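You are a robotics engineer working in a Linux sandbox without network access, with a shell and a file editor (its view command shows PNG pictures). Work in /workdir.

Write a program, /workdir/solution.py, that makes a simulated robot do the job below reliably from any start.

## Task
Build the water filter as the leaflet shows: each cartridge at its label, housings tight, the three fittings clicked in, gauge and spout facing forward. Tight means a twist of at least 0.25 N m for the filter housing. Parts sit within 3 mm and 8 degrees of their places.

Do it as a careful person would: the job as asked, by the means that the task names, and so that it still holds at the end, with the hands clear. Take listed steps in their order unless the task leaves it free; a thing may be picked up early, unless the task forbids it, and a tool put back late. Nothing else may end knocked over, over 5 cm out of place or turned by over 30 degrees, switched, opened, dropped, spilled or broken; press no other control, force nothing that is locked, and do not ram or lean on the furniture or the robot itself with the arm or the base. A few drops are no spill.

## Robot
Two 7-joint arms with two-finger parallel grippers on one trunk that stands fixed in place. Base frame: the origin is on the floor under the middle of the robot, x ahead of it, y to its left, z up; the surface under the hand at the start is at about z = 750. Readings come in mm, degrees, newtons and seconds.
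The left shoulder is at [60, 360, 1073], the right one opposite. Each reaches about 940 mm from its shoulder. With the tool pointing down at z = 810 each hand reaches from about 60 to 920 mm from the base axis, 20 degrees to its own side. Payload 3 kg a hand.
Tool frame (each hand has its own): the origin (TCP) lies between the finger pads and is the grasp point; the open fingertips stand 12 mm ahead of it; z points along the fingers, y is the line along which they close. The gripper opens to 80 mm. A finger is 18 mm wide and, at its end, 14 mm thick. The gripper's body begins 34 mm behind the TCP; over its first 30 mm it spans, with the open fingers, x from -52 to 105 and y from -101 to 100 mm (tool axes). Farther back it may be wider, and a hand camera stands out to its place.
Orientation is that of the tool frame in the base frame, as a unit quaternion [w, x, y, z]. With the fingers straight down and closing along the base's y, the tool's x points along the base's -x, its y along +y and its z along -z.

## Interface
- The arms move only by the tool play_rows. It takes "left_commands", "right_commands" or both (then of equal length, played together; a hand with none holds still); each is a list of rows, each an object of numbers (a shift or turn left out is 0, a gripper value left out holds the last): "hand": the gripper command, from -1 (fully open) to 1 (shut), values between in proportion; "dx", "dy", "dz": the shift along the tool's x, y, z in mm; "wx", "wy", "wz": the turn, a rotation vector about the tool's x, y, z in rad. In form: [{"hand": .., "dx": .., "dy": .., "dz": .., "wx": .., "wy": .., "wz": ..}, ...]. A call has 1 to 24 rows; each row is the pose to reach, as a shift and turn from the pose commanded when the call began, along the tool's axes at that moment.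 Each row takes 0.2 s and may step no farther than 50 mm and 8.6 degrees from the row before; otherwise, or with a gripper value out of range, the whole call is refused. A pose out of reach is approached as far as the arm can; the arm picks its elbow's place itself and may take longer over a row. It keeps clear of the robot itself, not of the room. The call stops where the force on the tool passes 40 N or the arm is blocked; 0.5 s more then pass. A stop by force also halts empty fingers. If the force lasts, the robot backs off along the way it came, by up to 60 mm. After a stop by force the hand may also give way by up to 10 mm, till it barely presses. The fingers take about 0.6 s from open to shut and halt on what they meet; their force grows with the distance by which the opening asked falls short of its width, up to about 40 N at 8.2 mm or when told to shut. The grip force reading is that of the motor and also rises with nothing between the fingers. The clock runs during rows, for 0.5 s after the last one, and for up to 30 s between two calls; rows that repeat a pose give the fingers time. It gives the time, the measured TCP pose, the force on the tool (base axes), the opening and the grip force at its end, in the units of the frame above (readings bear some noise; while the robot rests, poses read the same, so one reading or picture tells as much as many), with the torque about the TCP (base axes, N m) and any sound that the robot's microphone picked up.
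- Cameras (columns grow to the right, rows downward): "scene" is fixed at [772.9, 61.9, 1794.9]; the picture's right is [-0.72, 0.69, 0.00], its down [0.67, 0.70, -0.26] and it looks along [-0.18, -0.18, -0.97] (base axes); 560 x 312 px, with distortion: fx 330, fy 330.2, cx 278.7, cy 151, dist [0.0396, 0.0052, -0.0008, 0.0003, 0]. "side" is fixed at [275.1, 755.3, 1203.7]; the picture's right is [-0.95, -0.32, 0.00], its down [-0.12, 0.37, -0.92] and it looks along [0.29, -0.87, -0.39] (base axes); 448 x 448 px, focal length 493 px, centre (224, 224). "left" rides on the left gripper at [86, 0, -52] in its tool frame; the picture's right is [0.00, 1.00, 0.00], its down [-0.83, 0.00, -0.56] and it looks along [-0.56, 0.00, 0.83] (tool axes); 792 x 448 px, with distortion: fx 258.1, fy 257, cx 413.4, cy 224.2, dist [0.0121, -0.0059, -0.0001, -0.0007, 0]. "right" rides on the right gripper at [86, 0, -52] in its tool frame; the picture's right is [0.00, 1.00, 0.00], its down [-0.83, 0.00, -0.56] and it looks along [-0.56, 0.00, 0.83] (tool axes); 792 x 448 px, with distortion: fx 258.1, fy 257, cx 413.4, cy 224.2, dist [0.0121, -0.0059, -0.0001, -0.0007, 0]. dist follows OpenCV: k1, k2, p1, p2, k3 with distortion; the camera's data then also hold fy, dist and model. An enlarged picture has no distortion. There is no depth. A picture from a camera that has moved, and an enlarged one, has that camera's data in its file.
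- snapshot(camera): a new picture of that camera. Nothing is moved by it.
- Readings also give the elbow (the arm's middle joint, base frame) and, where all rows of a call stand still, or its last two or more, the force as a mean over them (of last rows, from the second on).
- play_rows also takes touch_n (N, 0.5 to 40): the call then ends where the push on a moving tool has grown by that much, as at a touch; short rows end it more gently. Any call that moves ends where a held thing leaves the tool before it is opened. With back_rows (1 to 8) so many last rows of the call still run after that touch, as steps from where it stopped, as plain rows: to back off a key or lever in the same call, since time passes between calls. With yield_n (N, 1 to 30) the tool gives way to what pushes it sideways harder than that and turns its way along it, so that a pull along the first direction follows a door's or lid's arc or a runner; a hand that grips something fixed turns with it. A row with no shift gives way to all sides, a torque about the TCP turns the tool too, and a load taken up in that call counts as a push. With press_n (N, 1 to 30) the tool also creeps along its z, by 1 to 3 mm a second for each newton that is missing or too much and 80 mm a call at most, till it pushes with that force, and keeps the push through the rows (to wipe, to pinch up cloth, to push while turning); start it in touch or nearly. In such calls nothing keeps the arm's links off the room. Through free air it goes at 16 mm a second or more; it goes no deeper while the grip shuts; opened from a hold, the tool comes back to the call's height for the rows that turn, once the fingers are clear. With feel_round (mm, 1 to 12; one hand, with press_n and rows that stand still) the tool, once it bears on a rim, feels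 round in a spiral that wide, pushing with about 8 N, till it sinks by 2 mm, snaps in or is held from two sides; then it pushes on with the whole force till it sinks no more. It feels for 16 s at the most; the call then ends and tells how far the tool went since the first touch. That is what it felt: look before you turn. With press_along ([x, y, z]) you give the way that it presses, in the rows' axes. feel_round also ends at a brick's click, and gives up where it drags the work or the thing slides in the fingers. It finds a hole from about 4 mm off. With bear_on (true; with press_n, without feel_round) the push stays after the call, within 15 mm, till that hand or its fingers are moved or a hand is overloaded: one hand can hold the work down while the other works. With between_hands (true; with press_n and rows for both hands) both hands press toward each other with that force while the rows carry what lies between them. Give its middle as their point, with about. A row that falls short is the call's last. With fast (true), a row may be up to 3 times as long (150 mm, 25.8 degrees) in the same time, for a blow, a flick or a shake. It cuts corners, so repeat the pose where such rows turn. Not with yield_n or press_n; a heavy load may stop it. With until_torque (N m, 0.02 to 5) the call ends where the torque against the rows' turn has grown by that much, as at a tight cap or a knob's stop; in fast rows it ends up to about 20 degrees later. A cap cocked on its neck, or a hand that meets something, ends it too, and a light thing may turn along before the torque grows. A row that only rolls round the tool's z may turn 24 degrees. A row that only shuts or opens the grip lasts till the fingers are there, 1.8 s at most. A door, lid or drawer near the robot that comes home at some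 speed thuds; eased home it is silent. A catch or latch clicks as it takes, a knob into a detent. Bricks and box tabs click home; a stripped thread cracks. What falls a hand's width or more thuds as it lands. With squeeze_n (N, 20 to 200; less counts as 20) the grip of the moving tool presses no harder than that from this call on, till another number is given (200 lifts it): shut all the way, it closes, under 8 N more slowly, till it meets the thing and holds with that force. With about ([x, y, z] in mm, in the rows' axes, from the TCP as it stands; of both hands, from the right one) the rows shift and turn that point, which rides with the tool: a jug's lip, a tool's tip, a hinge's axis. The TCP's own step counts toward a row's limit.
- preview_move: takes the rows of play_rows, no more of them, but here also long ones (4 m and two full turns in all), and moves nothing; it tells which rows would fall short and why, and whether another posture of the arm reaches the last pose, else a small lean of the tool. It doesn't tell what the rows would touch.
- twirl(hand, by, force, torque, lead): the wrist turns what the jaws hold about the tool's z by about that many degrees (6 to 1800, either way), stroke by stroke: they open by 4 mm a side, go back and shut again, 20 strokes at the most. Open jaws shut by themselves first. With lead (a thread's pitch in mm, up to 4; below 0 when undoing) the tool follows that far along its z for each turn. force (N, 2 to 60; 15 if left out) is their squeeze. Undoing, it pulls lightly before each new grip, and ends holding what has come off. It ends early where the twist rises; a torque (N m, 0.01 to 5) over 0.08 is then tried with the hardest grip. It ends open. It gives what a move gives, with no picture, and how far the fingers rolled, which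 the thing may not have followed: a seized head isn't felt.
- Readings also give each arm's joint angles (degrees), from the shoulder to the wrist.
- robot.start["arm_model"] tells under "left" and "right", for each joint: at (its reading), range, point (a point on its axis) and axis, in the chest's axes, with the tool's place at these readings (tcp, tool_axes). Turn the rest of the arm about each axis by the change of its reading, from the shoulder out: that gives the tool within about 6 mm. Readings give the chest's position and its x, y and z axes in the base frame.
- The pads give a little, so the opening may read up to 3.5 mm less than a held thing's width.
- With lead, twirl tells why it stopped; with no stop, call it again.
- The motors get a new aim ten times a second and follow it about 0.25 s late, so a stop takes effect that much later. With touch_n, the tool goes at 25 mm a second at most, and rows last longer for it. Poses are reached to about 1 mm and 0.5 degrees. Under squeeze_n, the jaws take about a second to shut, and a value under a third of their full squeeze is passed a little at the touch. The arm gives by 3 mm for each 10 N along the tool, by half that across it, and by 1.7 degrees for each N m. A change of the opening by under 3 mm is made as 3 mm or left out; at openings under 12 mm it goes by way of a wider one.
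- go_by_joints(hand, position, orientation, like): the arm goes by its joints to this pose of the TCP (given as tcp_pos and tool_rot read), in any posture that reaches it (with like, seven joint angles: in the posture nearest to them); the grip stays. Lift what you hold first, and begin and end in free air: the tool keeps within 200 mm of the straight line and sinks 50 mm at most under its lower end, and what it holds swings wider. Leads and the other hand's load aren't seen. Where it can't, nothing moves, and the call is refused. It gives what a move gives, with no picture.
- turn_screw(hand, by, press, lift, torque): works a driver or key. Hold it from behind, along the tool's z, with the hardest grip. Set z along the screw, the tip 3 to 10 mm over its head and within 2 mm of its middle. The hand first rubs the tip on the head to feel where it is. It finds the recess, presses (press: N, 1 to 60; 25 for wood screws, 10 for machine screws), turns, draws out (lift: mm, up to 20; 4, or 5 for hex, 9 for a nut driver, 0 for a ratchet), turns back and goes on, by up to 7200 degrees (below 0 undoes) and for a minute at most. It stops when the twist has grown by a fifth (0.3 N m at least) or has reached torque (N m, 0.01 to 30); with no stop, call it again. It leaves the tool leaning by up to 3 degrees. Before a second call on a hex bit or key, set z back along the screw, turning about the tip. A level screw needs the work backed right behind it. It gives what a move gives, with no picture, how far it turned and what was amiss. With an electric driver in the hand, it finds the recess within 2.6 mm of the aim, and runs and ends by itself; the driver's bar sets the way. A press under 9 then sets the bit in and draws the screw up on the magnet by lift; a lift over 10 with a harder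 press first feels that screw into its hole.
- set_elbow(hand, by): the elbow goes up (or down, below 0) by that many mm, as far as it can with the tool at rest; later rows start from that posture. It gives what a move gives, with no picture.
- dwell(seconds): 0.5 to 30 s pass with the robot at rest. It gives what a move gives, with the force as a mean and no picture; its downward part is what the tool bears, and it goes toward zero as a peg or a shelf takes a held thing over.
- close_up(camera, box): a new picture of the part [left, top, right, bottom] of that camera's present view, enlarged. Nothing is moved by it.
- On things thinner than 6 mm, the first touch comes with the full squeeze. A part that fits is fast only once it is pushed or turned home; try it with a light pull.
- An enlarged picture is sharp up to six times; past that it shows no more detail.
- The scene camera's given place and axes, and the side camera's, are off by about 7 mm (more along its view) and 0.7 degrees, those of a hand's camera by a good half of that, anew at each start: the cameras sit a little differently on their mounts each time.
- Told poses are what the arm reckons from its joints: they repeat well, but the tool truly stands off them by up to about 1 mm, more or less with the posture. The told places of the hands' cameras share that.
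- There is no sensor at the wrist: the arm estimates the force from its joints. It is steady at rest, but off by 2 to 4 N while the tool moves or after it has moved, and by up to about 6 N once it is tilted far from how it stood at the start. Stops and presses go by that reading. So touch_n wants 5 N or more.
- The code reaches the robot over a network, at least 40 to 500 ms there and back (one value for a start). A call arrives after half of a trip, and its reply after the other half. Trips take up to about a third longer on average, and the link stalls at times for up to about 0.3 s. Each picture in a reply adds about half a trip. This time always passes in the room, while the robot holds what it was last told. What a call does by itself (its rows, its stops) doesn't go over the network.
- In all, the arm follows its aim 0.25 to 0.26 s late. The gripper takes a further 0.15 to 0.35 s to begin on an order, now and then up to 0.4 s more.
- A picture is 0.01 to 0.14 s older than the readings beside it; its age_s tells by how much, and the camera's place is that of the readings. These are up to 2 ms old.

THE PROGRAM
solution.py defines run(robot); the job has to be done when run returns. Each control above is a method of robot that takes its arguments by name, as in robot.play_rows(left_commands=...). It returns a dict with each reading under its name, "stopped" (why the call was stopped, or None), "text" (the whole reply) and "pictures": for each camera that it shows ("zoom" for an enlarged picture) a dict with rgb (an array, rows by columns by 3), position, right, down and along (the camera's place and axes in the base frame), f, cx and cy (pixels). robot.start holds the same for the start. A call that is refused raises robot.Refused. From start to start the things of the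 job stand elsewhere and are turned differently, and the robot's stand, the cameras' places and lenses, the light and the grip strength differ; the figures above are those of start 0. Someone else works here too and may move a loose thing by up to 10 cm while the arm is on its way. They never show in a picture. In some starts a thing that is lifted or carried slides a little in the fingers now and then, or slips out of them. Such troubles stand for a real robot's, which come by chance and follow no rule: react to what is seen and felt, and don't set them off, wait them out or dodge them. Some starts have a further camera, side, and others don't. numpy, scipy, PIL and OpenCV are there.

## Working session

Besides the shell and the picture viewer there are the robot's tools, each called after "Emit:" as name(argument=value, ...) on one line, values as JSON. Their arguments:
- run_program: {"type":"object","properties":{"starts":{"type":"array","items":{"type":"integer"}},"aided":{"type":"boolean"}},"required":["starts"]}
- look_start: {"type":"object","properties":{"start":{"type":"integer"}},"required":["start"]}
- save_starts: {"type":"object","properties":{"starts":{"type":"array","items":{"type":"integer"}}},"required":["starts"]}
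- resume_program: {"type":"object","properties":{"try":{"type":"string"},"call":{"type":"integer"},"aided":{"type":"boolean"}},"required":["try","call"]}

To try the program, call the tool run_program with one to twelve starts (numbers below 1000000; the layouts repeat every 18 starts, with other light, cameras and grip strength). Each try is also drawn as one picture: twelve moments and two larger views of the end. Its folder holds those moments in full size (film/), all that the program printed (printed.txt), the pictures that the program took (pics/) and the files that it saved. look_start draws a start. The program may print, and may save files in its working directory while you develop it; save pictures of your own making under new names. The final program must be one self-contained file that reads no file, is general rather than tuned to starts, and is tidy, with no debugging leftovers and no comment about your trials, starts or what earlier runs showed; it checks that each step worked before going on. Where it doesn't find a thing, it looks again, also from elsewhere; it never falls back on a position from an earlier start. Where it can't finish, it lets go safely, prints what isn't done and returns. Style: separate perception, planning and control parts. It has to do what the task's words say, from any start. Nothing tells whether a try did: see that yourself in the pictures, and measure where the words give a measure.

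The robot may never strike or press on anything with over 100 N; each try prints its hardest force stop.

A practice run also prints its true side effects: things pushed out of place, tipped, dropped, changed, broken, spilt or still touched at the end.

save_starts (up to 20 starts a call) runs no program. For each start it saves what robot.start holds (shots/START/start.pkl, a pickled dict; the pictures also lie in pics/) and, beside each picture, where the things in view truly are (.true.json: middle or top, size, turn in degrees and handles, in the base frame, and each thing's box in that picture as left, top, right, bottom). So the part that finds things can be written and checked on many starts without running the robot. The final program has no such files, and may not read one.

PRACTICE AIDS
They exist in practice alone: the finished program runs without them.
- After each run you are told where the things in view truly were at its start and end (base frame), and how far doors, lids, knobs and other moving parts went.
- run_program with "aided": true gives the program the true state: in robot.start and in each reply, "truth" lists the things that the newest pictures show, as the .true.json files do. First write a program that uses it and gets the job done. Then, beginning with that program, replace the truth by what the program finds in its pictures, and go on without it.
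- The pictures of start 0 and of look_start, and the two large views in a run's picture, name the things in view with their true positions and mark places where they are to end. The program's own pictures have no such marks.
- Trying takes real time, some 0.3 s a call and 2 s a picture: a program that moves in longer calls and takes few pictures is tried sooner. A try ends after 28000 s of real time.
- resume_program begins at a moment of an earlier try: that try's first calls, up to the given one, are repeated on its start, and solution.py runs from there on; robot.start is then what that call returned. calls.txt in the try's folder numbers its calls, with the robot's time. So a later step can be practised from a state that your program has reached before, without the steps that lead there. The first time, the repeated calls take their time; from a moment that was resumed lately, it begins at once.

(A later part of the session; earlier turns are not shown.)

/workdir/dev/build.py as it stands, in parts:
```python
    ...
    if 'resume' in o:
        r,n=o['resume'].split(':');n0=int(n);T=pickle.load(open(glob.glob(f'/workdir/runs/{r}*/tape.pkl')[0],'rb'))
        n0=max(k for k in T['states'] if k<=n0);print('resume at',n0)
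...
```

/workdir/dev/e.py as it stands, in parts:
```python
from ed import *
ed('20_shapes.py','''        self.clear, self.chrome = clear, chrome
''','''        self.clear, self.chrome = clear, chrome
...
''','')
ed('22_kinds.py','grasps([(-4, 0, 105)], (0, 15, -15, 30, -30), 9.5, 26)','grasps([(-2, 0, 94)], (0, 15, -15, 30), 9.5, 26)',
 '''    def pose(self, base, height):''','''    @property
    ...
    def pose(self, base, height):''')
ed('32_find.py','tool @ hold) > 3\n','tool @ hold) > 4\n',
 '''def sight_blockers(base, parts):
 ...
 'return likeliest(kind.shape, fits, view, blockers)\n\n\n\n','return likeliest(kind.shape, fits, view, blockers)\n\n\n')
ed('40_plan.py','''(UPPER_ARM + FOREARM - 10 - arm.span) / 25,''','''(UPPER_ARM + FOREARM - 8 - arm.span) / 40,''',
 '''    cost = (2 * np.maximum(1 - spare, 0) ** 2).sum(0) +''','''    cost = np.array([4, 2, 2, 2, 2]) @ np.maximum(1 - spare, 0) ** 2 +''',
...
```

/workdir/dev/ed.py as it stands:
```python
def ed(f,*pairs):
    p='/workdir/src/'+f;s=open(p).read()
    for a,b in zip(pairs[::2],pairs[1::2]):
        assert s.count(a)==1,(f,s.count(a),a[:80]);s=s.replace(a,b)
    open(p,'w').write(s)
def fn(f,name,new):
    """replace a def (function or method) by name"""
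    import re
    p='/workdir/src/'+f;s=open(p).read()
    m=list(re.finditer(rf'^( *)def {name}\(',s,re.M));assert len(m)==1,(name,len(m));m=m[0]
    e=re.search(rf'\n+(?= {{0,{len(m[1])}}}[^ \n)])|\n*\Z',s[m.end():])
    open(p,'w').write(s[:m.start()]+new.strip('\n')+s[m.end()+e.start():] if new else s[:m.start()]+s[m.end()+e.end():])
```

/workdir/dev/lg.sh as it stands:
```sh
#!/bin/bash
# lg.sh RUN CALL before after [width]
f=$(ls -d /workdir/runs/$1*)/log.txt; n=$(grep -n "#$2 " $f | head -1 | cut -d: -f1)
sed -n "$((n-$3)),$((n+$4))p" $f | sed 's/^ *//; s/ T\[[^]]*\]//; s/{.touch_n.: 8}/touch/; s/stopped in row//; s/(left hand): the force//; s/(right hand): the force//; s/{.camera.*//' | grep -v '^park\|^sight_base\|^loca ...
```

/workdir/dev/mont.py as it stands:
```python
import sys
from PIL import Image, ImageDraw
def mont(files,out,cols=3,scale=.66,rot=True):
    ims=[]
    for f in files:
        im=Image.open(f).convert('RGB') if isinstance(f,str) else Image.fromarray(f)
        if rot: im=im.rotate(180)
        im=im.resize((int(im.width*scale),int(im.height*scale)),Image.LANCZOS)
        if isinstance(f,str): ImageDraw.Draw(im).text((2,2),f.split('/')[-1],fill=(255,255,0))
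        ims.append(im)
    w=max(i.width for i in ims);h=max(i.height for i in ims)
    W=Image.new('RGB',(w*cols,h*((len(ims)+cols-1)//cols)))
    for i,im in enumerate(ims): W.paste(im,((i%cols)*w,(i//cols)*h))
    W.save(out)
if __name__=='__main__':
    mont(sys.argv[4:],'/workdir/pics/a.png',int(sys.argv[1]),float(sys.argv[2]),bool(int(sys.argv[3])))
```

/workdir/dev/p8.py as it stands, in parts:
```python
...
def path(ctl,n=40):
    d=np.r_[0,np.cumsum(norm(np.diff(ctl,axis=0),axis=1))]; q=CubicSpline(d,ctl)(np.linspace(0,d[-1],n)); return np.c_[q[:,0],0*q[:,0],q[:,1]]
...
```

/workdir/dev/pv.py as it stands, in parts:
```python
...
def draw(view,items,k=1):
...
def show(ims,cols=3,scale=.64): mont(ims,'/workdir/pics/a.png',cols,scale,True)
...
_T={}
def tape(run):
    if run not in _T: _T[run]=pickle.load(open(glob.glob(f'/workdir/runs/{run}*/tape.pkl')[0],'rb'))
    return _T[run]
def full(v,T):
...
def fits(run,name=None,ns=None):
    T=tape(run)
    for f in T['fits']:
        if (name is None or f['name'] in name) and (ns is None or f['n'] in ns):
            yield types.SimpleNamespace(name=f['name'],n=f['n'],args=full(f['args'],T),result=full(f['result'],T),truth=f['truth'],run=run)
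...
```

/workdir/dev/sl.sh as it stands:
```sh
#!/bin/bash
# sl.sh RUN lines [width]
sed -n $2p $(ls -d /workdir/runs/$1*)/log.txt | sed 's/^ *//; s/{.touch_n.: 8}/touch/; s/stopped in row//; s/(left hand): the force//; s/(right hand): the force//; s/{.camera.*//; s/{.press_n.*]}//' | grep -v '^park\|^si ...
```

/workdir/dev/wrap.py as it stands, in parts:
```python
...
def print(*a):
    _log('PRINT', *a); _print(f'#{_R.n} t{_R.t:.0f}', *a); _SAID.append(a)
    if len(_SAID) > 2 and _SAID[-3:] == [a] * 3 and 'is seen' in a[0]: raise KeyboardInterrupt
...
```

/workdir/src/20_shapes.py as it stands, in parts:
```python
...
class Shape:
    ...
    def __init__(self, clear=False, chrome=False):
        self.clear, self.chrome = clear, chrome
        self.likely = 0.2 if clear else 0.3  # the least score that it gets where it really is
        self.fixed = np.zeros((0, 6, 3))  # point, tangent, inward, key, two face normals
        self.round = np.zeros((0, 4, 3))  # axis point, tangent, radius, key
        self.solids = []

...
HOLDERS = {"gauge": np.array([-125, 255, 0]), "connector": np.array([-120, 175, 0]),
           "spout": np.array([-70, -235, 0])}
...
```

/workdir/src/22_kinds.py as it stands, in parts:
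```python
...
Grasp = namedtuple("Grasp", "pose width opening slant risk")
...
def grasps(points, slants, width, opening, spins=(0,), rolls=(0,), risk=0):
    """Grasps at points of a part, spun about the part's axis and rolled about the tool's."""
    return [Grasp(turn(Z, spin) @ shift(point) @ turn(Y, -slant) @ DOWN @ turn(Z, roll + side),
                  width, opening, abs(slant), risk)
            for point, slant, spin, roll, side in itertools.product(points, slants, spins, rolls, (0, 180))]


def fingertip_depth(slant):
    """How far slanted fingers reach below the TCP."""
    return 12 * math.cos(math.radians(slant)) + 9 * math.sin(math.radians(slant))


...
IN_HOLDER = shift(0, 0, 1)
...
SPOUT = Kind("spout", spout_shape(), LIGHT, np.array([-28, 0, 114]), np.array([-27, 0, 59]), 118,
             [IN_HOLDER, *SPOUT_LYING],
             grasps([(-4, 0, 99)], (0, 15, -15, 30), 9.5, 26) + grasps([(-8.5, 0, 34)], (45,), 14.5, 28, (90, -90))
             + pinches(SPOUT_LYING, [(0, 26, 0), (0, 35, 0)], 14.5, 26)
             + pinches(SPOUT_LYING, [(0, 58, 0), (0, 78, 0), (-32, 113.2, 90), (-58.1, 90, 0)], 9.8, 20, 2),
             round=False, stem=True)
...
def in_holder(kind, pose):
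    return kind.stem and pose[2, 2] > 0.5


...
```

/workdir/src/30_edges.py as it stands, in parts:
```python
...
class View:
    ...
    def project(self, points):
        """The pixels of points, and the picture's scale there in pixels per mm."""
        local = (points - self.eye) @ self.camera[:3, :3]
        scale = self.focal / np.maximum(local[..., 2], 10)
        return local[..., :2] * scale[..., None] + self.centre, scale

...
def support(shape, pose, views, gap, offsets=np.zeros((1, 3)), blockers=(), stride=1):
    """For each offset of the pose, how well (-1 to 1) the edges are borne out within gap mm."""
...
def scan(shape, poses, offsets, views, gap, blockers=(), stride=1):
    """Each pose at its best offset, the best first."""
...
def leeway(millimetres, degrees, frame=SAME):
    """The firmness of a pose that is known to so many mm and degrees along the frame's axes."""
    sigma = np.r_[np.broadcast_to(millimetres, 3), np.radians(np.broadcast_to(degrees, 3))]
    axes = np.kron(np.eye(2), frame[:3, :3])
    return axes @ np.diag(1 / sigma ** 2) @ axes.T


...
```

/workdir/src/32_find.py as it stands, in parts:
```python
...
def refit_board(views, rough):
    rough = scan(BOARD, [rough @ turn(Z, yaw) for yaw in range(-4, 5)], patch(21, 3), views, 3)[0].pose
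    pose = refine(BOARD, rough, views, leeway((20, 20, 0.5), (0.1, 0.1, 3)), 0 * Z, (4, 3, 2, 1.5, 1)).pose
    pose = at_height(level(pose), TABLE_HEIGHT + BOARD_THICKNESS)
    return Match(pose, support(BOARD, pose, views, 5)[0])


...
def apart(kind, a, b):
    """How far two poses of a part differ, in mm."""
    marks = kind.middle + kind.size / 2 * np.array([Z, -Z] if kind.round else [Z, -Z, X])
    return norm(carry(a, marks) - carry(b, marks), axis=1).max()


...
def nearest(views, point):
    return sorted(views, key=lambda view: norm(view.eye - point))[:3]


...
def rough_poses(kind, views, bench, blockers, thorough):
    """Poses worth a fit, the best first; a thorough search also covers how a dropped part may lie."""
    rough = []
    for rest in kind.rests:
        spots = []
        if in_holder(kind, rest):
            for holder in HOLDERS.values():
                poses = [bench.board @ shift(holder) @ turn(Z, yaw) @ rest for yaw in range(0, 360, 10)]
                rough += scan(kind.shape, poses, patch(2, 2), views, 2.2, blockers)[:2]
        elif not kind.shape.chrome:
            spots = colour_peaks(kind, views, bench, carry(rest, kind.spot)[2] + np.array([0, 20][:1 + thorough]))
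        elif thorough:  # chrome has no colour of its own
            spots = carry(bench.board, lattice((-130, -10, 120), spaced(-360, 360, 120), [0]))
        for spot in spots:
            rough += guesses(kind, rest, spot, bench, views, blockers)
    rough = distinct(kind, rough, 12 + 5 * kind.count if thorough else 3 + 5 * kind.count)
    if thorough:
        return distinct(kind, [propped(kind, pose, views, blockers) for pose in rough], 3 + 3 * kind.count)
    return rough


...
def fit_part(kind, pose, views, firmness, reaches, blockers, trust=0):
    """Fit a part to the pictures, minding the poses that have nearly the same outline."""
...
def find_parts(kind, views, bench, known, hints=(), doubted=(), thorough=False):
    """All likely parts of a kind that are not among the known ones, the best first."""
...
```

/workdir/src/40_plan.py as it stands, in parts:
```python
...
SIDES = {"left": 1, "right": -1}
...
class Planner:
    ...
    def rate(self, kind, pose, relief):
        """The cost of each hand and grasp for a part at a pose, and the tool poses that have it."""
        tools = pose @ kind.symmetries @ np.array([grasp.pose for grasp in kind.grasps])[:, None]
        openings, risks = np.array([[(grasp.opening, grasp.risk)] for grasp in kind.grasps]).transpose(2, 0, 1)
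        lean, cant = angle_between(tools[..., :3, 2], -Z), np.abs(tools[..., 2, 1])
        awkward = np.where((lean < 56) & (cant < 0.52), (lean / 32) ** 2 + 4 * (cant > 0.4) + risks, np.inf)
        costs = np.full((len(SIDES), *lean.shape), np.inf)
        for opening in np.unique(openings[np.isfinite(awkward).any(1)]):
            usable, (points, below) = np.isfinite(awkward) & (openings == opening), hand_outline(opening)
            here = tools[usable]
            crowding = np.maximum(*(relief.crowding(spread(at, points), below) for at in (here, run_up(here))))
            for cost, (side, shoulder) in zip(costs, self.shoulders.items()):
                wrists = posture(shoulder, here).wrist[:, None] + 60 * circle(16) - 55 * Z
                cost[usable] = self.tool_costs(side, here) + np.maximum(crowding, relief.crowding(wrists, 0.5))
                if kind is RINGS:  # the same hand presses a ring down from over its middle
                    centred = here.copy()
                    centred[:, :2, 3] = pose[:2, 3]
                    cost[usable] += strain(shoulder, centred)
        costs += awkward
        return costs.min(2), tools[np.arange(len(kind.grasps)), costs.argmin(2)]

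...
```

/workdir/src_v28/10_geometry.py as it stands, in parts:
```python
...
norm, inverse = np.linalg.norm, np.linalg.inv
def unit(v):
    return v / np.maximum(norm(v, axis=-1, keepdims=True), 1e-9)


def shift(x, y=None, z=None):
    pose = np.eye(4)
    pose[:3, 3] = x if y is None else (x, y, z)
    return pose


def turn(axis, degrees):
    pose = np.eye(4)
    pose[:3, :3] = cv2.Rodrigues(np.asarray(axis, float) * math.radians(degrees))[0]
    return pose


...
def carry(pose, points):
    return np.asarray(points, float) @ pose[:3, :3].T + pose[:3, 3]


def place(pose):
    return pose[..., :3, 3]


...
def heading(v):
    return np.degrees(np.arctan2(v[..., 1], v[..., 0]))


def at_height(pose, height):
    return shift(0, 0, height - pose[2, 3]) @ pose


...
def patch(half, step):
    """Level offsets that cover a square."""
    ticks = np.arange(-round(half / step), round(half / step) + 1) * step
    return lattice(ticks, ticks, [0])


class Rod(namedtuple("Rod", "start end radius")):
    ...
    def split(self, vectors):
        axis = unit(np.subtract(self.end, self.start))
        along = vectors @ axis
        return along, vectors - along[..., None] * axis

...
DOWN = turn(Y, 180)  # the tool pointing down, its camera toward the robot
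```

View /workdir/pics/a.png

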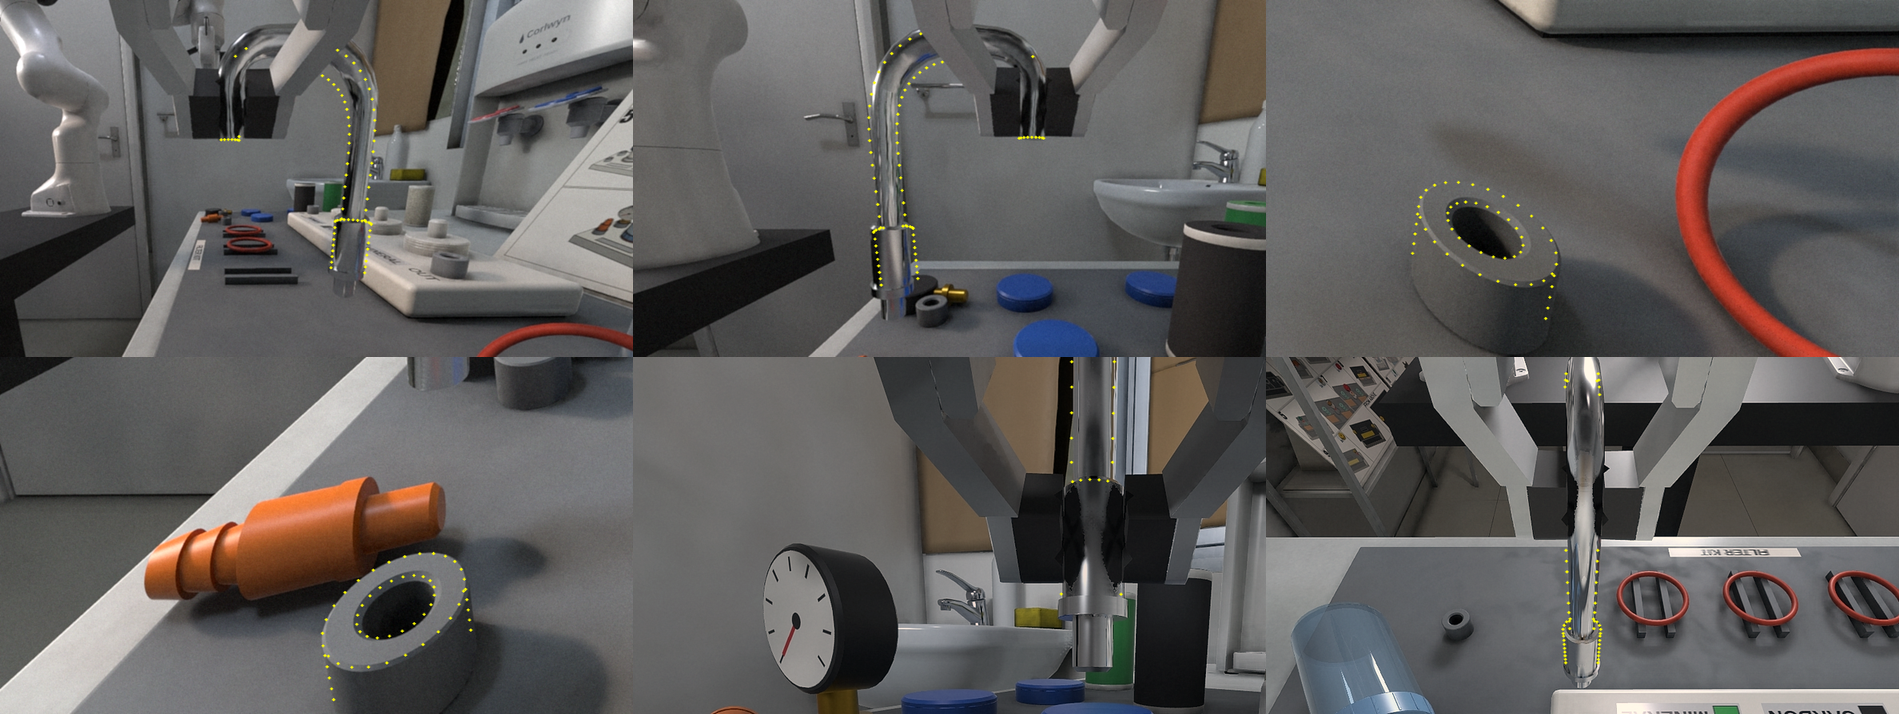

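```bash
cd /workdir; sed -i 's|\$(ls -d /workdir/runs/\$1\*)|$(ls -d /workdir/runs/$1* \| head -1)|' dev/sl.sh dev/lg.sh; sed -i "s|glob.glob(f'/workdir/runs/{run}\*/tape.pkl')\[0\]|sorted(glob.glob(f'/workdir/runs/{run}*/tape.pkl'),key=len)[0]|" dev/pv.py;  sed -i "s|glob.glob(f'/workdir/runs/{r}\*/tape.pkl')\[0\]|sorted(glob.glob(f'/workdir/runs/{r}*/tape.pkl'),key=len)[0]|" dev/build.py; dev/sl.sh 031_start1 221,244 240; echo; dev/sl.sh 031_start1 362,372 240; echo; dev/sl.sh 031_start1 443,471 240; echo;  dev/sl.sh 031_start1 571,580 240; echo; dev/sl.sh 031_start2 288,380 220
```

```text
= [483.8 -239.2 771.0 z[0.521, -0.535, -0.666] yaw-45.4]
#74 t167 r 1r dx-0.23 dy0.09 dz-0.37 wy0.01 wz0.01  -> [466.6, -220.0, 869.0] F[1.8, 0.1, 0.7] T[0.06, 0.03, 0.04] w20.4 
#75 t172 r 23r dx-56.52 dy-0.19 dz80.45 touch -> [482.1, -235.8, 773.3] F[1.6, 0.1, 1.4] T[0.07, 0.09, -0.25] w20.4 
#76 t174 r 4r dx0.05 dy0.04 dz4.74 touch -> [484.8, -238.8, 770.3] F[1.3, 0.4, 0.3] T[0.02, -0.04, -0.19] w20.4 
#77 t175 r 1r hand1.00  -> [485.0, -239.1, 770.4] F[1.4, -1.2, 1.4] T[0.05, -0.02, -0.31] w9.2 
#78 t176 r 4r dx12.29 dy0.11 dz-10.33 wx-0.00 touch -> [485.3, -239.9, 785.9] F[1.7, -1.6, -1.9] T[0.03, 0.02, -0.25] w9.2 
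set_down(right, [520.0 -321.0 756.0 z[-0.0, -0.0, 1.0] yaw0.0], None)
#79 t181 r 22r dx91.08 dy62.04 dz-37.25 wx-0.04 wy-1.51 wz0.85  -> [463.0, -305.5, 879.1] F[1.4, 1.6, 0.1] T[-0.2, 0.22, 0.38] w9.2 
#80 close_up pic29 
look_at_held(spout, [54.8 -58.1 74.0 z[-0.681, 0.008, -0.732] yaw-90.3], [483.8 -239.2 771.0 z[0.521, -0.535, -0.666] yaw-45.4])
= [45.6 -57.8 82.2 z[-0.678, 0.006, -0.735] yaw-90.2] s0.26
#81 close_up pic30 
= [519.9 -319.7 755.0 z[-0.0, -0.0, 1.0] yaw0.0] s0.60
= [519.9 -319.7 756.0 z[-0.0, -0.0, 1.0] yaw0.0]
#82 t183 r 3r dx26.08 dy-0.02 dz-24.38 wy0.00  -> [463.1, -341.5, 879.3] F[0.0, 2.8, 0.7] T[-0.44, 0.08, 0.05] w9.2 
#83 t185 r 11r dx26.04 dy-0.31 dz28.17 touch -> [463.7, -341.9, 852.7] F[1.4, 2.2, -0.5] T[-0.15, 0.04, 0.16] w9.2 STOP  8 
#84 t187 r 6r dx7.66 dy0.32 dz9.02 wy0.00 wz0.01 touch -> [462.9, -340.9, 842.1] F[-0.7, 1.0, 4.4] T[-0.06, -0.11, 0.14] w8.8 
let_go(right, None)
#85 t188 r 1r hand0.50  -> [463.1, -341.3, 840.9] F[0.5, 1.4, 1.5] T[-0.21, 0.0, 0.1] w20.0 
#86 t189 r 3r dx0.33 dy0.02 dz-34.86  -> [463.0, -364.9, 866.5] F[1.6, 2.8, -0.4] T[-0.05, 0.18, 0.14] w20.0 
STATE 86 t189 done 0

= spout[456.1, -370.1, 761.5] z[-0.25, -0.97, -0.02] yaw-14 s0.74 | true [456.0, -370.0, 762.0] err [ 0.09 -0.07 -0.54]
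= [487.5 -356.4 771.1 z[0.184, 0.719, -0.67] yaw75.5]
#120 t266 r 23r dx-55.83 dy0.27 dz80.79 touch -> [488.2, -359.5, 773.5] F[0.4, 2.1, 2.3] T[-0.25, 0.03, 0.12] w26.0 
#121 t267 r 4r dx0.02 dy-0.38 dz4.74 touch -> [488.5, -358.4, 772.7] F[-1.8, -1.8, 8.1] T[-0.52, 0.18, 0.13] w26.0 
PRINT Setback: the fingers met something beside the spout.
make_safe()
#122 t270 r 9r dx126.55 dy0.42 dz-116.51 wy-0.01  -> [487.3, -358.3, 942.7] F[1.7, 1.8, -0.6] T[-0.07, 0.1, 0.11] w26.0 
#123 t275 r 21r dx76.73 dy-50.02 dz-117.25 wx0.75 wy-0.58 wz-1.71  -> [430.2, -379.0, 1078.0] F[1.3, 1.8, 0.4] T[-0.24, 0.09, 0.0] w26.0 
survey()
overview(left)

= spout[456.2, -370.3, 761.5] z[-0.26, -0.97, -0.02] yaw-15 s0.70 | true [456.0, -370.0, 762.0] err [ 0.22 -0.32 -0.53]
= [417.3 -395.0 771.2 z[0.194, 0.717, -0.67] yaw74.9]
#142 t328 r 1r dx0.37 dy-2.02 dz0.95 wx-0.02 wz0.02  -> [411.1, -419.8, 868.5] F[0.9, 2.4, 1.0] T[0.0, 0.13, 0.0] w20.0 
#143 t333 r 23r dx-55.36 dy0.04 dz80.27 touch -> [417.1, -397.5, 773.6] F[0.1, 1.8, 1.2] T[0.04, 0.04, 0.12] w20.0 
#144 t335 r 4r dx-0.05 dy0.01 dz4.67 touch -> [418.0, -394.0, 770.5] F[0.1, 1.3, 1.4] T[-0.03, 0.16, 0.05] w20.0 
#145 t336 r 1r hand1.00  -> [418.2, -394.5, 770.3] F[-0.1, 1.4, 1.8] T[-0.09, 0.16, 0.07] w8.8 
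#146 t337 r 4r dx11.72 dy0.18 dz-10.68 touch -> [417.9, -394.2, 785.6] F[0.8, 1.0, -0.6] T[-0.08, 0.18, 0.08] w8.8 
set_down(right, [471.4 89.6 756.0 z[-0.0, -0.0, 1.0] yaw180.0], None)
#147 t343 r 23r dx296.67 dy-15.12 dz224.37 wx0.15 wy0.11 wz-2.37  -> [498.1, -37.8, 855.7] F[0.9, 1.1, -0.2] T[-0.25, -0.12, 0.11] w8.8 
#148 t345 r 9r dx-93.31 dy83.61 dz80.55 wx-0.04 wy0.04 wz-0.95  -> [529.7, 105.3, 884.0] F[1.2, 2.2, 0.8] T[-0.28, 0.06, 0.23] w8.8 
#149 close_up pic49 
look_at_held(spout, [55.9 58.1 74.6 z[-0.682, -0.002, -0.732] yaw90.0], [417.3 -395.0 771.2 z[0.194, 0.717, -0.67] yaw74.9])
= [55.9 58.1 74.6 z[-0.682, -0.002, -0.732] yaw90.0] s0.09
#150 close_up pic50 
= [468.3 91.1 755.1 z[-0.0, -0.0, 1.0] yaw-0.0] s0.96
= [468.3 91.1 756.1 z[-0.0, -0.0, 1.0] yaw180.0]
#151 t347 r 2r dx17.62 dy2.92 dz-15.72  -> [527.1, 81.8, 883.3] F[1.1, 3.3, 0.0] T[-0.22, 0.15, 0.13] w8.8 
#152 t349 r 12r dx28.28 dy0.11 dz30.23 touch -> [527.3, 82.0, 857.6] F[-0.2, 2.1, 1.6] T[-0.14, -0.08, 0.15] w8.8 STOP  8 
#153 t350 r 7r dx10.89 dy0.43 dz10.95 wx0.00 touch -> [526.9, 81.0, 857.3] F[0.5, 2.0, 2.0] T[-0.07, 0.09, 0.07] w9.2 STOP  3 
feel_round()
#154 t360 r 4r   -> [529.1, 80.5, 826.0] F[0.3, 3.0, 4.3] T[-0.2, 0.33, 0.22] w9.6 STOP  4 (right hand): it sank a
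#155 t362 r 7r dx-11.07 dy2.37 dz-11.54 touch -> [528.9, 80.9, 841.6] F[1.9, 2.1, -0.4] T[-0.08, 0.19, 0.22] w8.8 
let_go(right, None)
#156 t363 r 1r hand0.50  -> [529.0, 80.9, 841.5] F[1.9, 2.1, 0.2] T[-0.08, 0.19, 0.22] w20.0 
#157 t364 r 3r dx0.07 dy0.08 dz-34.61  -> [533.2, 57.0, 865.9] F[1.1, 3.7, -0.3] T[-0.28, 0.28, 0.23] w20.0 
STATE 157 t364 done 0

= spout[510.9, 70.1, 761.5] z[0.83, -0.56, -0.02] yaw-124 s0.66 | true [510.0, 70.0, 762.0] err [ 0.93  0.05 -0.53]
= [497.6 46.5 771.3 z[-0.62, 0.414, -0.667] yaw146.0]
#187 t436 l 1r dx-0.22 dy0.71 dz-1.11 wx0.02 wy0.00 wz-0.01  -> [518.0, 32.5, 870.1] F[0.8, -0.5, -0.4] T[0.22, 0.19, 0.0] w19.6 
#188 t441 l 23r dx-56.69 dy0.25 dz80.82 touch -> [499.7, 44.2, 775.2] F[-0.4, 0.0, 4.4] T[0.12, 0.1, -0.09] w19.6 
#189 t442 l 4r dx-0.09 dy0.14 dz5.38 touch -> [499.2, 45.2, 774.7] F[0.8, -0.9, 1.1] T[0.2, 0.04, 0.02] w19.6 STOP  4  
#190 t444 l 4r dx-0.58 dy-0.09 dz4.93 wx-0.00 wz-0.01 touch -> [499.3, 45.0, 774.8] F[0.2, -0.3, 4.2] T[0.15, 0.16, -0.15] w19.6 STOP  4  
PRINT Setback: the fingers met something beside the spout.
make_safe()
#191 t446 l 9r dx127.18 dy0.42 dz-112.69  -> [498.1, 44.6, 943.6] F[1.8, -0.3, -0.8] T[0.16, 0.27, -0.08] w19.6 

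= spout[589.7, -215.8, 761.5] z[-0.68, 0.73, -0.02] yaw43 s0.78 | true [589.0, -217.0, 762.0] err [ 0.7   1.24 -0.46]
= [626.3 -215.6 770.7 z[0.494, -0.526, -0.692] yaw-47.3]
#87 t226 r 1r dx-0.32 dy0.53 dz0.18 wx0.01  -> [609.1, -197.7, 869.1] F[-0.9, 0.8, -1.7] T[-0.08, -0.13, -0.08] w27.2 
#88 t231 r 23r dx-53.95 dy0.48 dz82.05 touch -> [623.8, -213.9, 772.9] F[0.5, -0.6, -2.0] T[-0.04, 0.02, -0.05] w27.2 
#89 t233 r 4r dx0.06 dy-0.01 dz4.69 touch -> [625.9, -216.2, 770.9] F[0.0, 0.5, -0.8] T[0.03, -0.01, -0.08] w27.2 
#90 t234 r 1r dx0.54 dy-0.03 dz-0.42  -> [626.4, -216.1, 771.1] F[-1.6, -0.1, -0.7] T[0.09, 0.0, 0.05] w27.2 
#91 t235 r 1r hand1.00  -> [626.4, -216.2, 771.1] F[-1.4, -1.0, -1.5] T[0.08, -0.08, 0.05] w13.8 
#92 t236 r 4r dx11.65 dy-0.19 dz-11.11 touch -> [626.6, -216.1, 787.5] F[-0.4, 0.0, -3.3] T[-0.15, -0.05, -0.07] w13.8 
set_down(right, [570.2 141.3 756.0 z[-0.0, 0.0, 1.0] yaw-60.0], None)
#93 t242 r 23r dx-162.10 dy-198.30 dz-216.96 wx0.06 wy-0.96 wz1.80  -> [587.5, 115.0, 820.8] F[-0.1, -0.4, -1.2] T[-0.08, -0.17, -0.15] w13.5 
#94 t243 r 3r dx-15.72 dy28.90 dz6.31 wx-0.06 wy-0.06 wz0.19  -> [583.6, 148.8, 820.5] F[-1.2, -1.0, -1.0] T[-0.19, -0.18, -0.25] w13.5 
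#95 close_up pic34 
look_at_held(spout, [17.2 -0.0 30.8 z[-0.709, -0.005, -0.705] yaw-89.8], [626.3 -215.6 770.7 z[0.494, -0.526, -0.692] yaw-47.3])
= [17.2 -0.0 30.8 z[-0.709, -0.005, -0.705] yaw-89.8] s0.14
#96 close_up pic35 
= [573.2 143.3 755.0 z[0.0, 0.0, 1.0] yaw-0.0] s0.52
= [573.2 143.3 756.0 z[0.0, 0.0, 1.0] yaw-60.0]
#97 t245 r 2r dx15.55 dy0.10 dz-15.31  -> [565.4, 137.2, 820.6] F[0.3, -0.9, -1.7] T[-0.16, -0.09, -0.25] w13.5 
#98 t246 r 1r dx-0.01 dy0.50 dz-0.15  -> [564.1, 138.7, 821.4] F[-0.2, 0.1, -2.9] T[-0.15, -0.23, -0.37] w13.5 
#99 t248 r 11r dx26.91 dy-0.06 dz26.82 touch -> [564.0, 138.9, 801.7] F[-0.3, -0.9, 0.1] T[-0.19, -0.04, -0.17] w13.5 STOP  6 
#100 t249 r 7r dx13.19 dy-0.96 dz13.11 touch -> [563.6, 137.4, 800.6] F[-0.2, -1.4, -1.2] T[-0.2, -0.12, -0.21] w13.5 STOP  3 
#101 t251 r 7r dx11.60 dy0.12 dz13.14 touch -> [564.2, 137.6, 794.9] F[-2.0, -1.5, -0.1] T[-0.17, 0.16, -0.11] w13.5 STOP  3 
#102 t252 r 6r dx7.96 dy0.23 dz8.71 wy-0.01 touch -> [564.7, 138.1, 794.6] F[-1.8, -3.8, -1.3] T[-0.23, -0.26, -0.16] w13.5 STOP  2 
let_go(right, None)
#103 t253 r 1r hand0.30  -> [565.8, 139.0, 794.5] F[-0.6, -1.0, -1.4] T[-0.1, -0.24, -0.21] w27.5 
#104 t254 r 3r dx-0.43 dy-0.01 dz-34.40 wx-0.01 wy-0.00  -> [544.1, 127.5, 818.6] F[0.4, -1.2, -0.7] T[-0.06, -0.1, -0.2] w27.5 
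STATE 104 t254 done 0
carry_out(Move(spout[560.0, 167.0, 815.0] z[0.0, 0.0, 1.0] yaw-60 s1.00 right cost3.0 slant0 w9.5 pick[571.4 147.0 855.0 z[0.0, -0.0, -1.0] yaw-60.3] drop[717.7 -174.3 882.4 z[0.0, -0.0, -1.0] yaw-0.3] GOAL))
#107 t260 r 22r dx-56.12 dy3.27 dz-107.25 wx-0.62 wy0.62 wz-1.47  -> [510.6, 111.6, 934.4] F[-1.3, 0.9, -0.8] T[-0.14, -0.1, 0.06] w27.5 
#108 t261 r 1r hand0.35  -> [510.6, 111.5, 934.1] F[-0.8, 2.0, -1.2] T[-0.22, -0.03, 0.02] w27.5 
#109 close_up pic36 
#110 t262 r 2r dx0.02 dy-69.95 dz0.07  -> [570.9, 146.6, 934.9] F[-1.2, 0.8, 0.5] T[-0.18, -0.18, 0.0] w27.5 
#111 t263 r 1r hand0.35  -> [570.6, 146.5, 934.6] F[-0.4, 0.7, -1.8] T[-0.11, -0.07, 0.03] w27.5 
#112 close_up pic37 
= spout[555.4, 166.2, 817.3] z[0.01, 0.04, 1.0] yaw-58 s0.58 | true [556.0, 164.0, 818.0] err [-0.57  2.24 -0.66]
STATE 112 t263 done 0
carry_out(Move(spout[555.4, 166.2, 817.3] z[0.01, 0.04, 1.0] yaw-58 s1.00 right cost3.0 slant0 w9.5 pick[567.7 148.3 858.0 z[-0.006, -0.041, -0.999] yaw-58.4] drop[717.7 -174.3 882.4 z[0.0, -0.0, -1.0] yaw-0.3] GOAL))
#115 t266 r 2r dx-1.75 dy71.40 dz-4.73 wx-0.03 wy0.03 wz-0.03  -> [508.4, 112.6, 938.5] F[0.9, 1.6, -0.9] T[-0.21, 0.17, 0.0] w27.5 
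#116 t266 r 1r hand0.35  -> [508.0, 112.4, 938.6] F[-0.1, 1.5, -0.6] T[-0.17, 0.08, 0.11] w27.5 
#117 close_up pic38 
#118 t268 r 2r dx-0.25 dy-69.96 dz-0.06  -> [568.5, 148.7, 937.5] F[0.3, 0.1, -0.4] T[0.01, 0.03, 0.03] w27.5 
#119 t269 r 1r hand0.35  -> [567.9, 149.3, 937.2] F[-0.6, -0.6, -0.5] T[-0.05, -0.03, 0.06] w27.5 
#120 close_up pic39 
= spout[555.6, 166.2, 817.2] z[0.01, 0.04, 1.0] yaw-58 s0.54 | true [556.0, 164.0, 818.0] err [-0.45  2.16 -0.76]
= [567.8 148.1 857.9 z[-0.006, -0.037, -0.999] yaw-58.4]
#121 t274 r 20r dx-1.21 dy-1.05 dz80.19 touch -> [567.6, 148.0, 857.1] F[-0.7, 0.0, 0.3] T[-0.04, -0.09, 0.09] w27.5 
#122 t276 r 1r hand1.00  -> [567.6, 148.0, 857.1] F[-0.4, 0.1, 0.3] T[-0.01, -0.1, 0.08] w9.5 
#123 t277 r 5r dx0.21 dy0.26 dz-15.99 touch -> [567.1, 147.9, 873.0] F[-0.1, 0.5, -1.3] T[0.02, 0.11, 0.0] w9.5 
set_down(right, [721.7 -174.3 783.4 z[0.0, -0.0, 1.0] yaw-0.3], Goal(spout y-140 open 0))
#124 t281 r 15r dx341.03 dy64.45 dz-27.98 wx0.04 wy-0.01 wz-1.01  -> [691.7, -175.0, 912.9] F[-1.6, 1.4, -1.5] T[-0.1, -0.23, 0.08] w9.5 
#125 close_up pic40 
look_at_held(spout, [4.3 0.0 99.0 z[0.002, 0.002, -1.0] yaw0.1], [567.8 148.1 857.9 z[-0.006, -0.037, -0.999] yaw-58.4])
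= [4.3 0.0 99.0 z[0.002, 0.002, -1.0] yaw0.1] s0.52
#126 close_up pic41 
= [757.0 -33.4 781.8 z[0.0, -0.001, 1.0] yaw-0.2] s0.80
= [722.4 -173.5 783.6 z[0.0, -0.001, 1.0] yaw-0.2]
#127 t283 r 2r dx25.77 dy-0.84 dz0.50  -> [717.7, -174.1, 912.0] F[-2.0, 0.0, 0.1] T[-0.13, -0.13, -0.06] w9.5 
#128 t286 r 11r dx-0.07 dy-0.04 dz36.54 touch -> [717.7, -173.6, 881.6] F[-0.2, -0.2, -1.1] T[-0.03, 0.03, 0.17] w9.5 STOP  11 (right hand): the forc
face_forward(right, [722.4 -173.5 783.6 z[0.0, -0.001, 1.0] yaw-0.2])
#129 close_up pic42 
look_at_facing(spout, [722.4 -173.5 783.3 z[0.0, -0.001, 1.0] yaw-0.2])
= [722.3 -173.2 783.0 z[-0.001, 0.009, 1.0] yaw0.4] s0.53
push_down()
#130 t288 r 2r dy-0.01 dz2.00  -> [717.8, -174.1, 881.4] F[-0.2, -0.2, 2.9] T[0.01, 0.1, 0.09] w9.5 
#131 t289 r 2r dy-0.01 dz2.00  -> [717.6, -173.9, 881.3] F[0.5, -0.7, 6.1] T[-0.06, 0.06, 0.05] w9.5 
#132 t290 r 2r dy-0.01 dz2.00  -> [718.0, -173.7, 881.2] F[-1.7, -0.1, 10.4] T[-0.21, 0.11, 0.16] w9.5 
```

```bash
cd /workdir/dev; cat > a.py <<'E'
from pv import *
F=[f for f in fits('031_start2',['find_parts'],[34,46,47,45]) if f.args[0] is SPOUT]
print([f.n for f in F])
f=F[0];kind,views,bench,known=f.args[:4]
print(place(bench.board),heading(bench.board[:3,0]))
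blockers=bench.blockers(known)
ims=[]
T=shift(620,-270,756)
for start in rough_poses(kind,views,bench,blockers,False)+[T]:
    close=nearest(views,place(start))
    pose = fit_part(kind, start, close, leeway((8, 8, 1), (1, 1, 10)), (4, 3, 2, 1.5, 1), blockers).pose
    print(place(start),heading(start[:3,0]),'->',place(pose),heading(pose[:3,0]),support(kind.shape, pose, close, 1.5, blockers=blockers)[0],[round(support(kind.shape, pose, [v], 1.5, blockers=blockers)[0],2) for v in close])
for v in views: print(v.eye,[round(support(kind.shape,T,[v],g,blockers=blockers)[0],2) for g in (2.2,1.5)])
for v in views[3:]:
    u=v.project(carry(T,SPOUT.middle)[None])[0][0]
    for items in ([],[(SPOUT.shape,T)]):
        im=draw(v,items,2);M=np.array([[1,0,200-2*u[0]],[0,1,200-2*u[1]]]);ims.append(cv2.warpAffine(im,M,(400,400)))
show(ims,4,1)
E
python a.py
```

```text
[34, 34, 46]
[690.53 -33.47 755.  ] 0.03165110613837797
[ 618.66 -266.51  756.  ] 0.03165110613837797 -> [ 616.83 -264.37  755.1 ] 2.3608283500738216 0.28514865373346526 [np.float64(0.18), np.float64(0.48), np.float64(0.17)]
[565.39 223.46 756.  ] 160.03165110613838 -> [570.17 225.33 754.22] 161.86510662188488 0.18095428009068057 [np.float64(0.16), np.float64(0.0), np.float64(0.2)]
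[568.43 143.46 756.  ] 140.03165110613838 -> [568.33 144.16 757.69] 137.96401087973265 0.13670963366293543 [np.float64(0.0), np.float64(0.19), np.float64(0.09)]
[568.43 143.46 756.  ] -179.96834889386164 -> [568.89 144.07 756.33] -179.82945421575374 0.08932548489111572 [np.float64(0.01), np.float64(0.13), np.float64(0.05)]
[563.39 219.46 756.  ] 170.03165110613838 -> [570.56 224.51 753.36] 162.8013120239053 0.18510695150766032 [np.float64(0.18), np.float64(0.0), np.float64(0.19)]
[ 620. -270.  756.] 0.0 -> [ 619.74 -268.47  758.77] 0.5043432448802034 0.4515570191037986 [np.float64(0.17), np.float64(0.7), np.float64(0.37)]
[ 510.05  -35.51 1067.  ] [np.float64(0.33), np.float64(0.27)]
[ 510.46  224.9  1067.3 ] [np.float64(0.0), np.float64(0.0)]
[ 650.76  194.08 1067.2 ] [np.float64(0.0), np.float64(0.0)]
[ 508.88 -293.2  1060.58] [np.float64(0.38), np.float64(0.33)]
[ 647.69 -275.9  1061.88] [np.float64(-0.1), np.float64(-0.23)]
```

View /workdir/pics/a.png

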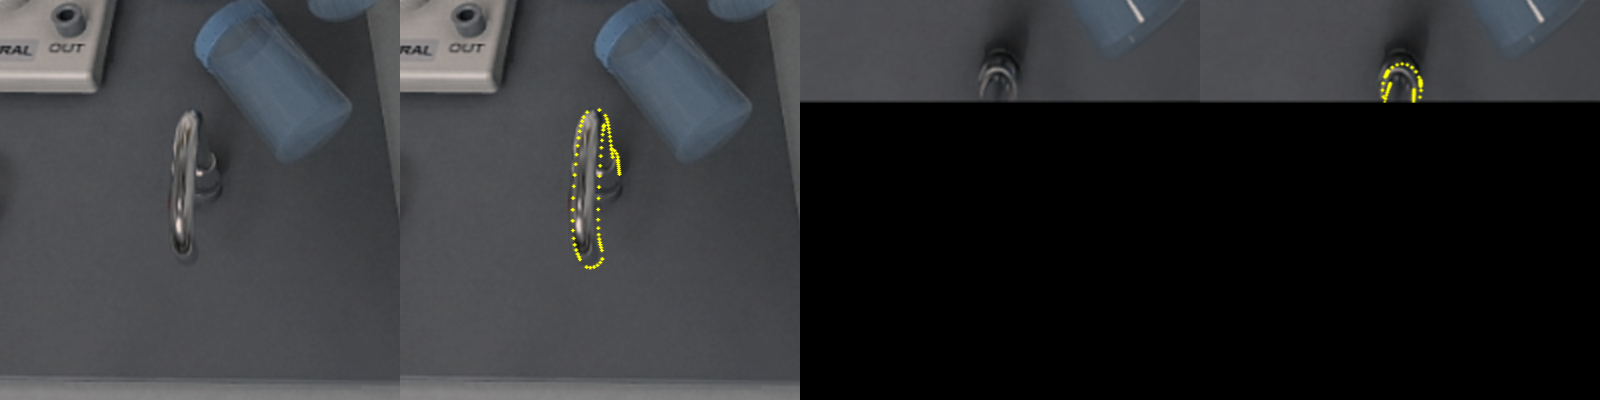

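```bash
cd /workdir/dev; cat > a.py <<'E'
from pv import *
import pv
LAY=dict(enumerate([(590,-35),(590,-85),(690,-35),(590,65),(740,15),(690,-35),(740,65),(590,15),(690,65),(640,15),(690,-35),(590,15),(690,65),(590,65),(590,15),(590,-35),(590,115),(590,65)]))
D=[]
for r in sorted(glob.glob('/workdir/runs/028*'))+sorted(glob.glob('/workdir/runs/024*'))+sorted(glob.glob('/workdir/runs/031*')):
    r=os.path.basename(r);s=int(r.split('start')[1]);T=shift(*LAY[s%18],756)@shift(HOLDERS['spout'])
    T0=tape(r);raw=[f for f in T0['fits'] if f['name']=='find_parts' and f['args'][0]==('kind','spout') and (len(f['args'])<7 or not f['args'][6])][:2]
    for f in raw:
        a=full(f['args'],T0);kind,views,bench,known=a[:4];bench.board=refit_board(views,bench.board).pose
        bl=bench.blockers(known);out=[]
        for off,gp,reach,firm in ((patch(2,2),2.2,(4,3,2,1.5,1),leeway((8,8,1),(1,1,10))),(patch(3,1),1.5,(4,3,2,1.5,1),leeway((8,8,1),(1,1,10))),(patch(3,1),1.5,(2,1.5,1),leeway((8,8,1),(1,1,10))),(patch(0,1),2.2,(4,3,2,1.5,1),leeway((8,8,1),(1,1,10)))):
            poses=[bench.board@shift(HOLDERS['spout'])@turn(Z,y)@IN_HOLDER for y in range(0,360,10)]
            st=scan(kind.shape,poses,off,views,gp,bl)[0].pose;close=nearest(views,place(st))
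            p=fit_part(kind,st,close,firm,reach,bl).pose
            out.append(f"{support(kind.shape,p,close,1.5,blockers=bl)[0]:.2f}/{apart(kind,p,T):.1f}")
        print(r,f['n'],*out)
    pv._T.clear()
E
python a.py
```

```text
028_start66 34 0.58/2.0 0.58/1.9 0.58/1.9 0.58/2.0
028_start66 137 0.52/2.4 0.51/2.5 0.52/2.4 0.52/2.4
028_start67 34 0.54/2.7 0.54/2.7 0.54/2.5 0.54/2.7
028_start67 391 0.54/3.0 0.54/3.0 0.54/3.0 0.54/3.0
028_start68 34 0.54/1.4 0.54/1.4 0.54/1.4 0.54/1.4
028_start69 34 0.47/3.7 0.47/3.7 0.48/3.2 0.47/3.7
028_start69 160 0.53/2.4 0.53/2.4 0.54/2.3 0.53/2.4
028_start70 34 0.44/2.8 0.44/2.8 0.44/1.2 0.44/2.8
028_start71 34 0.54/1.5 0.54/1.5 0.54/1.5 0.54/1.5
028_start82 34 0.47/2.7 0.47/2.7 0.46/2.4 0.47/2.7
028_start83 34 0.59/2.5 0.59/2.5 0.59/2.5 0.59/2.6
028_start84 34 0.51/1.7 0.51/1.7 0.51/1.7 0.51/1.7
028_start84 535 0.55/2.7 0.55/2.7 0.55/2.6 0.55/2.7
028_start85 34 0.59/1.7 0.60/1.8 0.60/1.8 0.59/1.7
028_start87 34 0.50/2.3 0.50/2.3 0.51/1.9 0.50/2.3
028_start87 592 0.52/2.5 0.53/2.5 0.53/2.4 0.53/2.5
028_start89 34 0.55/1.5 0.54/1.7 0.55/1.6 0.55/1.5
028_start89 173 0.58/0.7 0.58/0.7 0.58/0.6 0.58/0.7
024_start54 34 0.48/1.8 0.48/1.8 0.49/1.7 0.48/1.8
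024_start54 88 0.46/4.4 0.46/4.4 0.46/4.3 0.46/4.4
024_start55 34 0.42/3.3 0.43/3.2 0.43/3.3 0.42/3.2
024_start55 88 0.48/3.0 0.50/2.9 0.48/3.0 0.49/2.8
024_start56 34 0.51/1.5 0.51/1.5 0.51/1.5 0.51/1.5
024_start56 117 0.51/1.5 0.52/0.9 0.51/1.4 0.51/1.1
024_start57 34 0.50/2.7 0.50/2.7 0.50/2.7 0.50/2.7
024_start57 111 0.53/2.3 0.53/2.3 0.52/2.1 0.53/2.3
024_start58 34 0.55/1.4 0.55/1.4 0.55/1.5 0.55/1.4
024_start58 113 0.51/1.4 0.51/1.4 0.51/1.4 0.51/1.4
024_start59 34 0.52/1.6 0.52/1.6 0.52/1.6 0.52/1.6
024_start59 88 0.48/2.2 0.48/2.1 0.48/2.2 0.48/2.2
024_start60 34 0.55/2.5 0.55/2.5 0.55/2.5 0.55/2.4
024_start60 140 0.47/1.7 0.47/1.4 0.47/1.5 0.47/1.7
024_start61 34 0.44/1.0 0.42/1.4 0.43/1.5 0.44/1.0
024_start61 140 0.52/2.4 0.52/2.4 0.52/2.4 0.52/2.4
024_start62 34 0.48/2.2 0.48/2.2 0.50/2.8 0.48/2.2
024_start62 63 0.61/3.1 0.61/3.3 0.61/3.1 0.61/3.3
024_start63 34 0.52/1.9 0.52/1.9 0.52/2.1 0.52/1.8
024_start63 86 0.44/1.6 0.44/1.4 0.44/1.2 0.43/1.4
024_start64 34 0.52/1.6 0.52/1.6 0.52/1.6 0.52/1.6
024_start64 162 0.55/1.9 0.55/1.9 0.56/1.9 0.55/1.9
024_start65 34 0.57/2.2 0.57/2.2 0.57/2.2 0.57/2.2
024_start65 178 0.48/2.3 0.48/2.2 0.48/1.8 0.48/1.8
031_start1 34 0.59/1.2 0.59/1.2 0.59/1.1 0.59/1.2
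031_start1 60 0.09/19.1 0.11/29.8 0.10/29.5 0.08/17.8
031_start16 34 0.45/2.1 0.43/2.6 0.44/2.2 0.43/2.7
031_start2 34 0.28/6.0 0.45/3.1 0.42/2.0 0.45/3.1
031_start2 46 0.55/4.6 0.56/4.5 0.46/2.9 0.56/3.9
031_start7 34 0.57/1.5 0.57/1.5 0.58/1.5 0.57/1.5
031_start7 60 0.55/5.8 0.55/5.8 0.38/3.1 0.36/4.0
```

```bash
cd /workdir/dev; cat > b.py <<'E'
from ed import *
ed('32_find.py','poses, patch(2, 2), views, 2.2, blockers)[:2]','poses, patch(3, 1), views, 1.6, blockers)[:2]')
ed('20_shapes.py','self.likely = 0.2 if clear else 0.3  #','self.likely = 0.2 if clear else 0.25 if chrome else 0.3  #')
fn('22_kinds.py','pinches','''
def pinches(rests, marks, width, opening, risk=0, steepest=48):
    """Grasps on a thin part that lies flat, at marks (x, z, turn from crosswise) on it and leaning either way."""
    leans = (0, 25, -25, steepest, -steepest)
    return [Grasp(inverse(rest) @ at_height(shift(carry(rest, (x, 0, z))), fingertip_depth(abs(lean)) + 1.5)
                  @ turn(Z, yaw) @ shift(lean / 16, 0, 0) @ turn(Y, lean) @ DOWN @ turn(Z, side),
                  width, opening, 90, risk + abs(lean) / 20)
            for rest, (x, z, yaw), lean, side in itertools.product(rests, marks, leans, (0, 180))]
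''')
ed('22_kinds.py','grasps([(-8.5, 0, 34)], (45,)','grasps([(-9.2, 0, 34)], (45,)','(0, 35, 0)], 14.5, 26)','(0, 35, 0)], 14.5, 26, steepest=42)','9.8, 20, 2),','9.8, 20, 2, 42),')
ed('40_plan.py','''        costs = np.full((len(SIDES), *lean.shape), np.inf)
''','''        if in_holder(kind, pose):  # a stem can't be aimed from far off its axis
            awkward[norm(place(tools)[..., :2] - pose[:2, 3], axis=-1) > 20] = np.inf
        costs = np.full((len(SIDES), *lean.shape), np.inf)
''')
E
python b.py; grep -n "def place" -A3 ../src/10_geometry.py; cat > a.py <<'E'
from pv import *
import pv
LAY=dict(enumerate([(590,-35),(590,-85),(690,-35),(590,65),(740,15),(690,-35),(740,65),(590,15),(690,65),(640,15),(690,-35),(590,15),(690,65),(590,65),(590,15),(590,-35),(590,115),(590,65)]))
for r in sorted(glob.glob('/workdir/runs/028*'))+sorted(glob.glob('/workdir/runs/029*'))+sorted(glob.glob('/workdir/runs/03*')):
    r=os.path.basename(r);s=int(r.split('start')[1]);T=shift(*LAY[s%18],755)
    T0=tape(r);H=carry(T,list(HOLDERS.values()))
    for f in T0['fits']:
        if f['name']=='locate' and len(f['args'][0][4])<12:
            a=full(f['args'],T0);m=full(f['result'],T0);h=H[norm(H-place(a[1]),axis=1).argmin()]
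            v=a[3];el=math.degrees(math.asin(unit(v.eye-h)[2]))
            print(r,f['n'],'prior',(place(a[1])-h)[:2],'fit',(place(m.pose)-h)[:2],round(m.score,2),'elev',round(el),'dist',round(norm(v.eye-h)))
        if f['name']=='find_parts' and f['n']<40 and f['args'][0][1] in('gauge','connector') and (len(f['args'])<7 or not f['args'][6]):
            a=full(f['args'],T0);old=full(f['result'],T0);new=find_parts(*a)
            if old and (not new or apart(a[0],old[0].pose,new[0].pose)>1 or abs(old[0].score-new[0].score)>.03): print('DIFF',r,a[0].name,old[0].middle,old[0].score,[(p.middle,p.score) for p in new[:1]])
    pv._T.clear()
E
python a.py
```

```text
54:def place(pose):
55-    return pose[..., :3, 3]
56-
57-
028_start68 458 prior [-0.33  0.08] fit [ 0.94 -1.76] 0.54 elev 33 dist 100
028_start69 504 prior [ 0.   -0.18] fit [-3.78 -0.09] 0.63 elev 33 dist 103
028_start70 501 prior [-1.44 -0.26] fit [-0.82 -1.59] 0.67 elev 35 dist 100
028_start71 425 prior [-0.81  0.42] fit [-1.16 -0.03] 0.5 elev 37 dist 101
028_start82 482 prior [ 0.28 -0.4 ] fit [-0.26 -0.42] 0.55 elev 36 dist 97
028_start87 504 prior [-1.02  1.12] fit [-3.49  0.41] 0.57 elev 32 dist 100
028_start87 687 prior [-0.61  0.65] fit [0.5  0.91] 0.8 elev 71 dist 198
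028_start89 466 prior [-0.66 -0.77] fit [-1.06 -0.44] 0.54 elev 34 dist 99
029_start0 167 prior [-2.23  0.99] fit [-3.28 -1.23] 0.58 elev 34 dist 91
029_start13 140 prior [-1.48  0.37] fit [2.57 3.96] 0.63 elev 32 dist 96
029_start3 110 prior [ 0.31 -1.02] fit [ 0.41 -2.97] 0.51 elev 31 dist 87
030_start66 629 prior [1.4  0.83] fit [-1.42 -0.72] 0.49 elev 33 dist 94
031_start1 81 prior [ 0.   -1.01] fit [-0.09  0.27] 0.6 elev 44 dist 144
031_start1 150 prior [ 1.39 -0.39] fit [-1.66  1.09] 0.96 elev 47 dist 145
031_start16 75 prior [ 0.45 -0.77] fit [ 0.29 -2.27] 0.72 elev 38 dist 98
031_start2 96 prior [0.24 1.35] fit [3.21 3.32] 0.52 elev 28 dist 91
031_start7 132 prior [ 0.77 -0.05] fit [ 0.37 -1.82] 0.47 elev 37 dist 101
```

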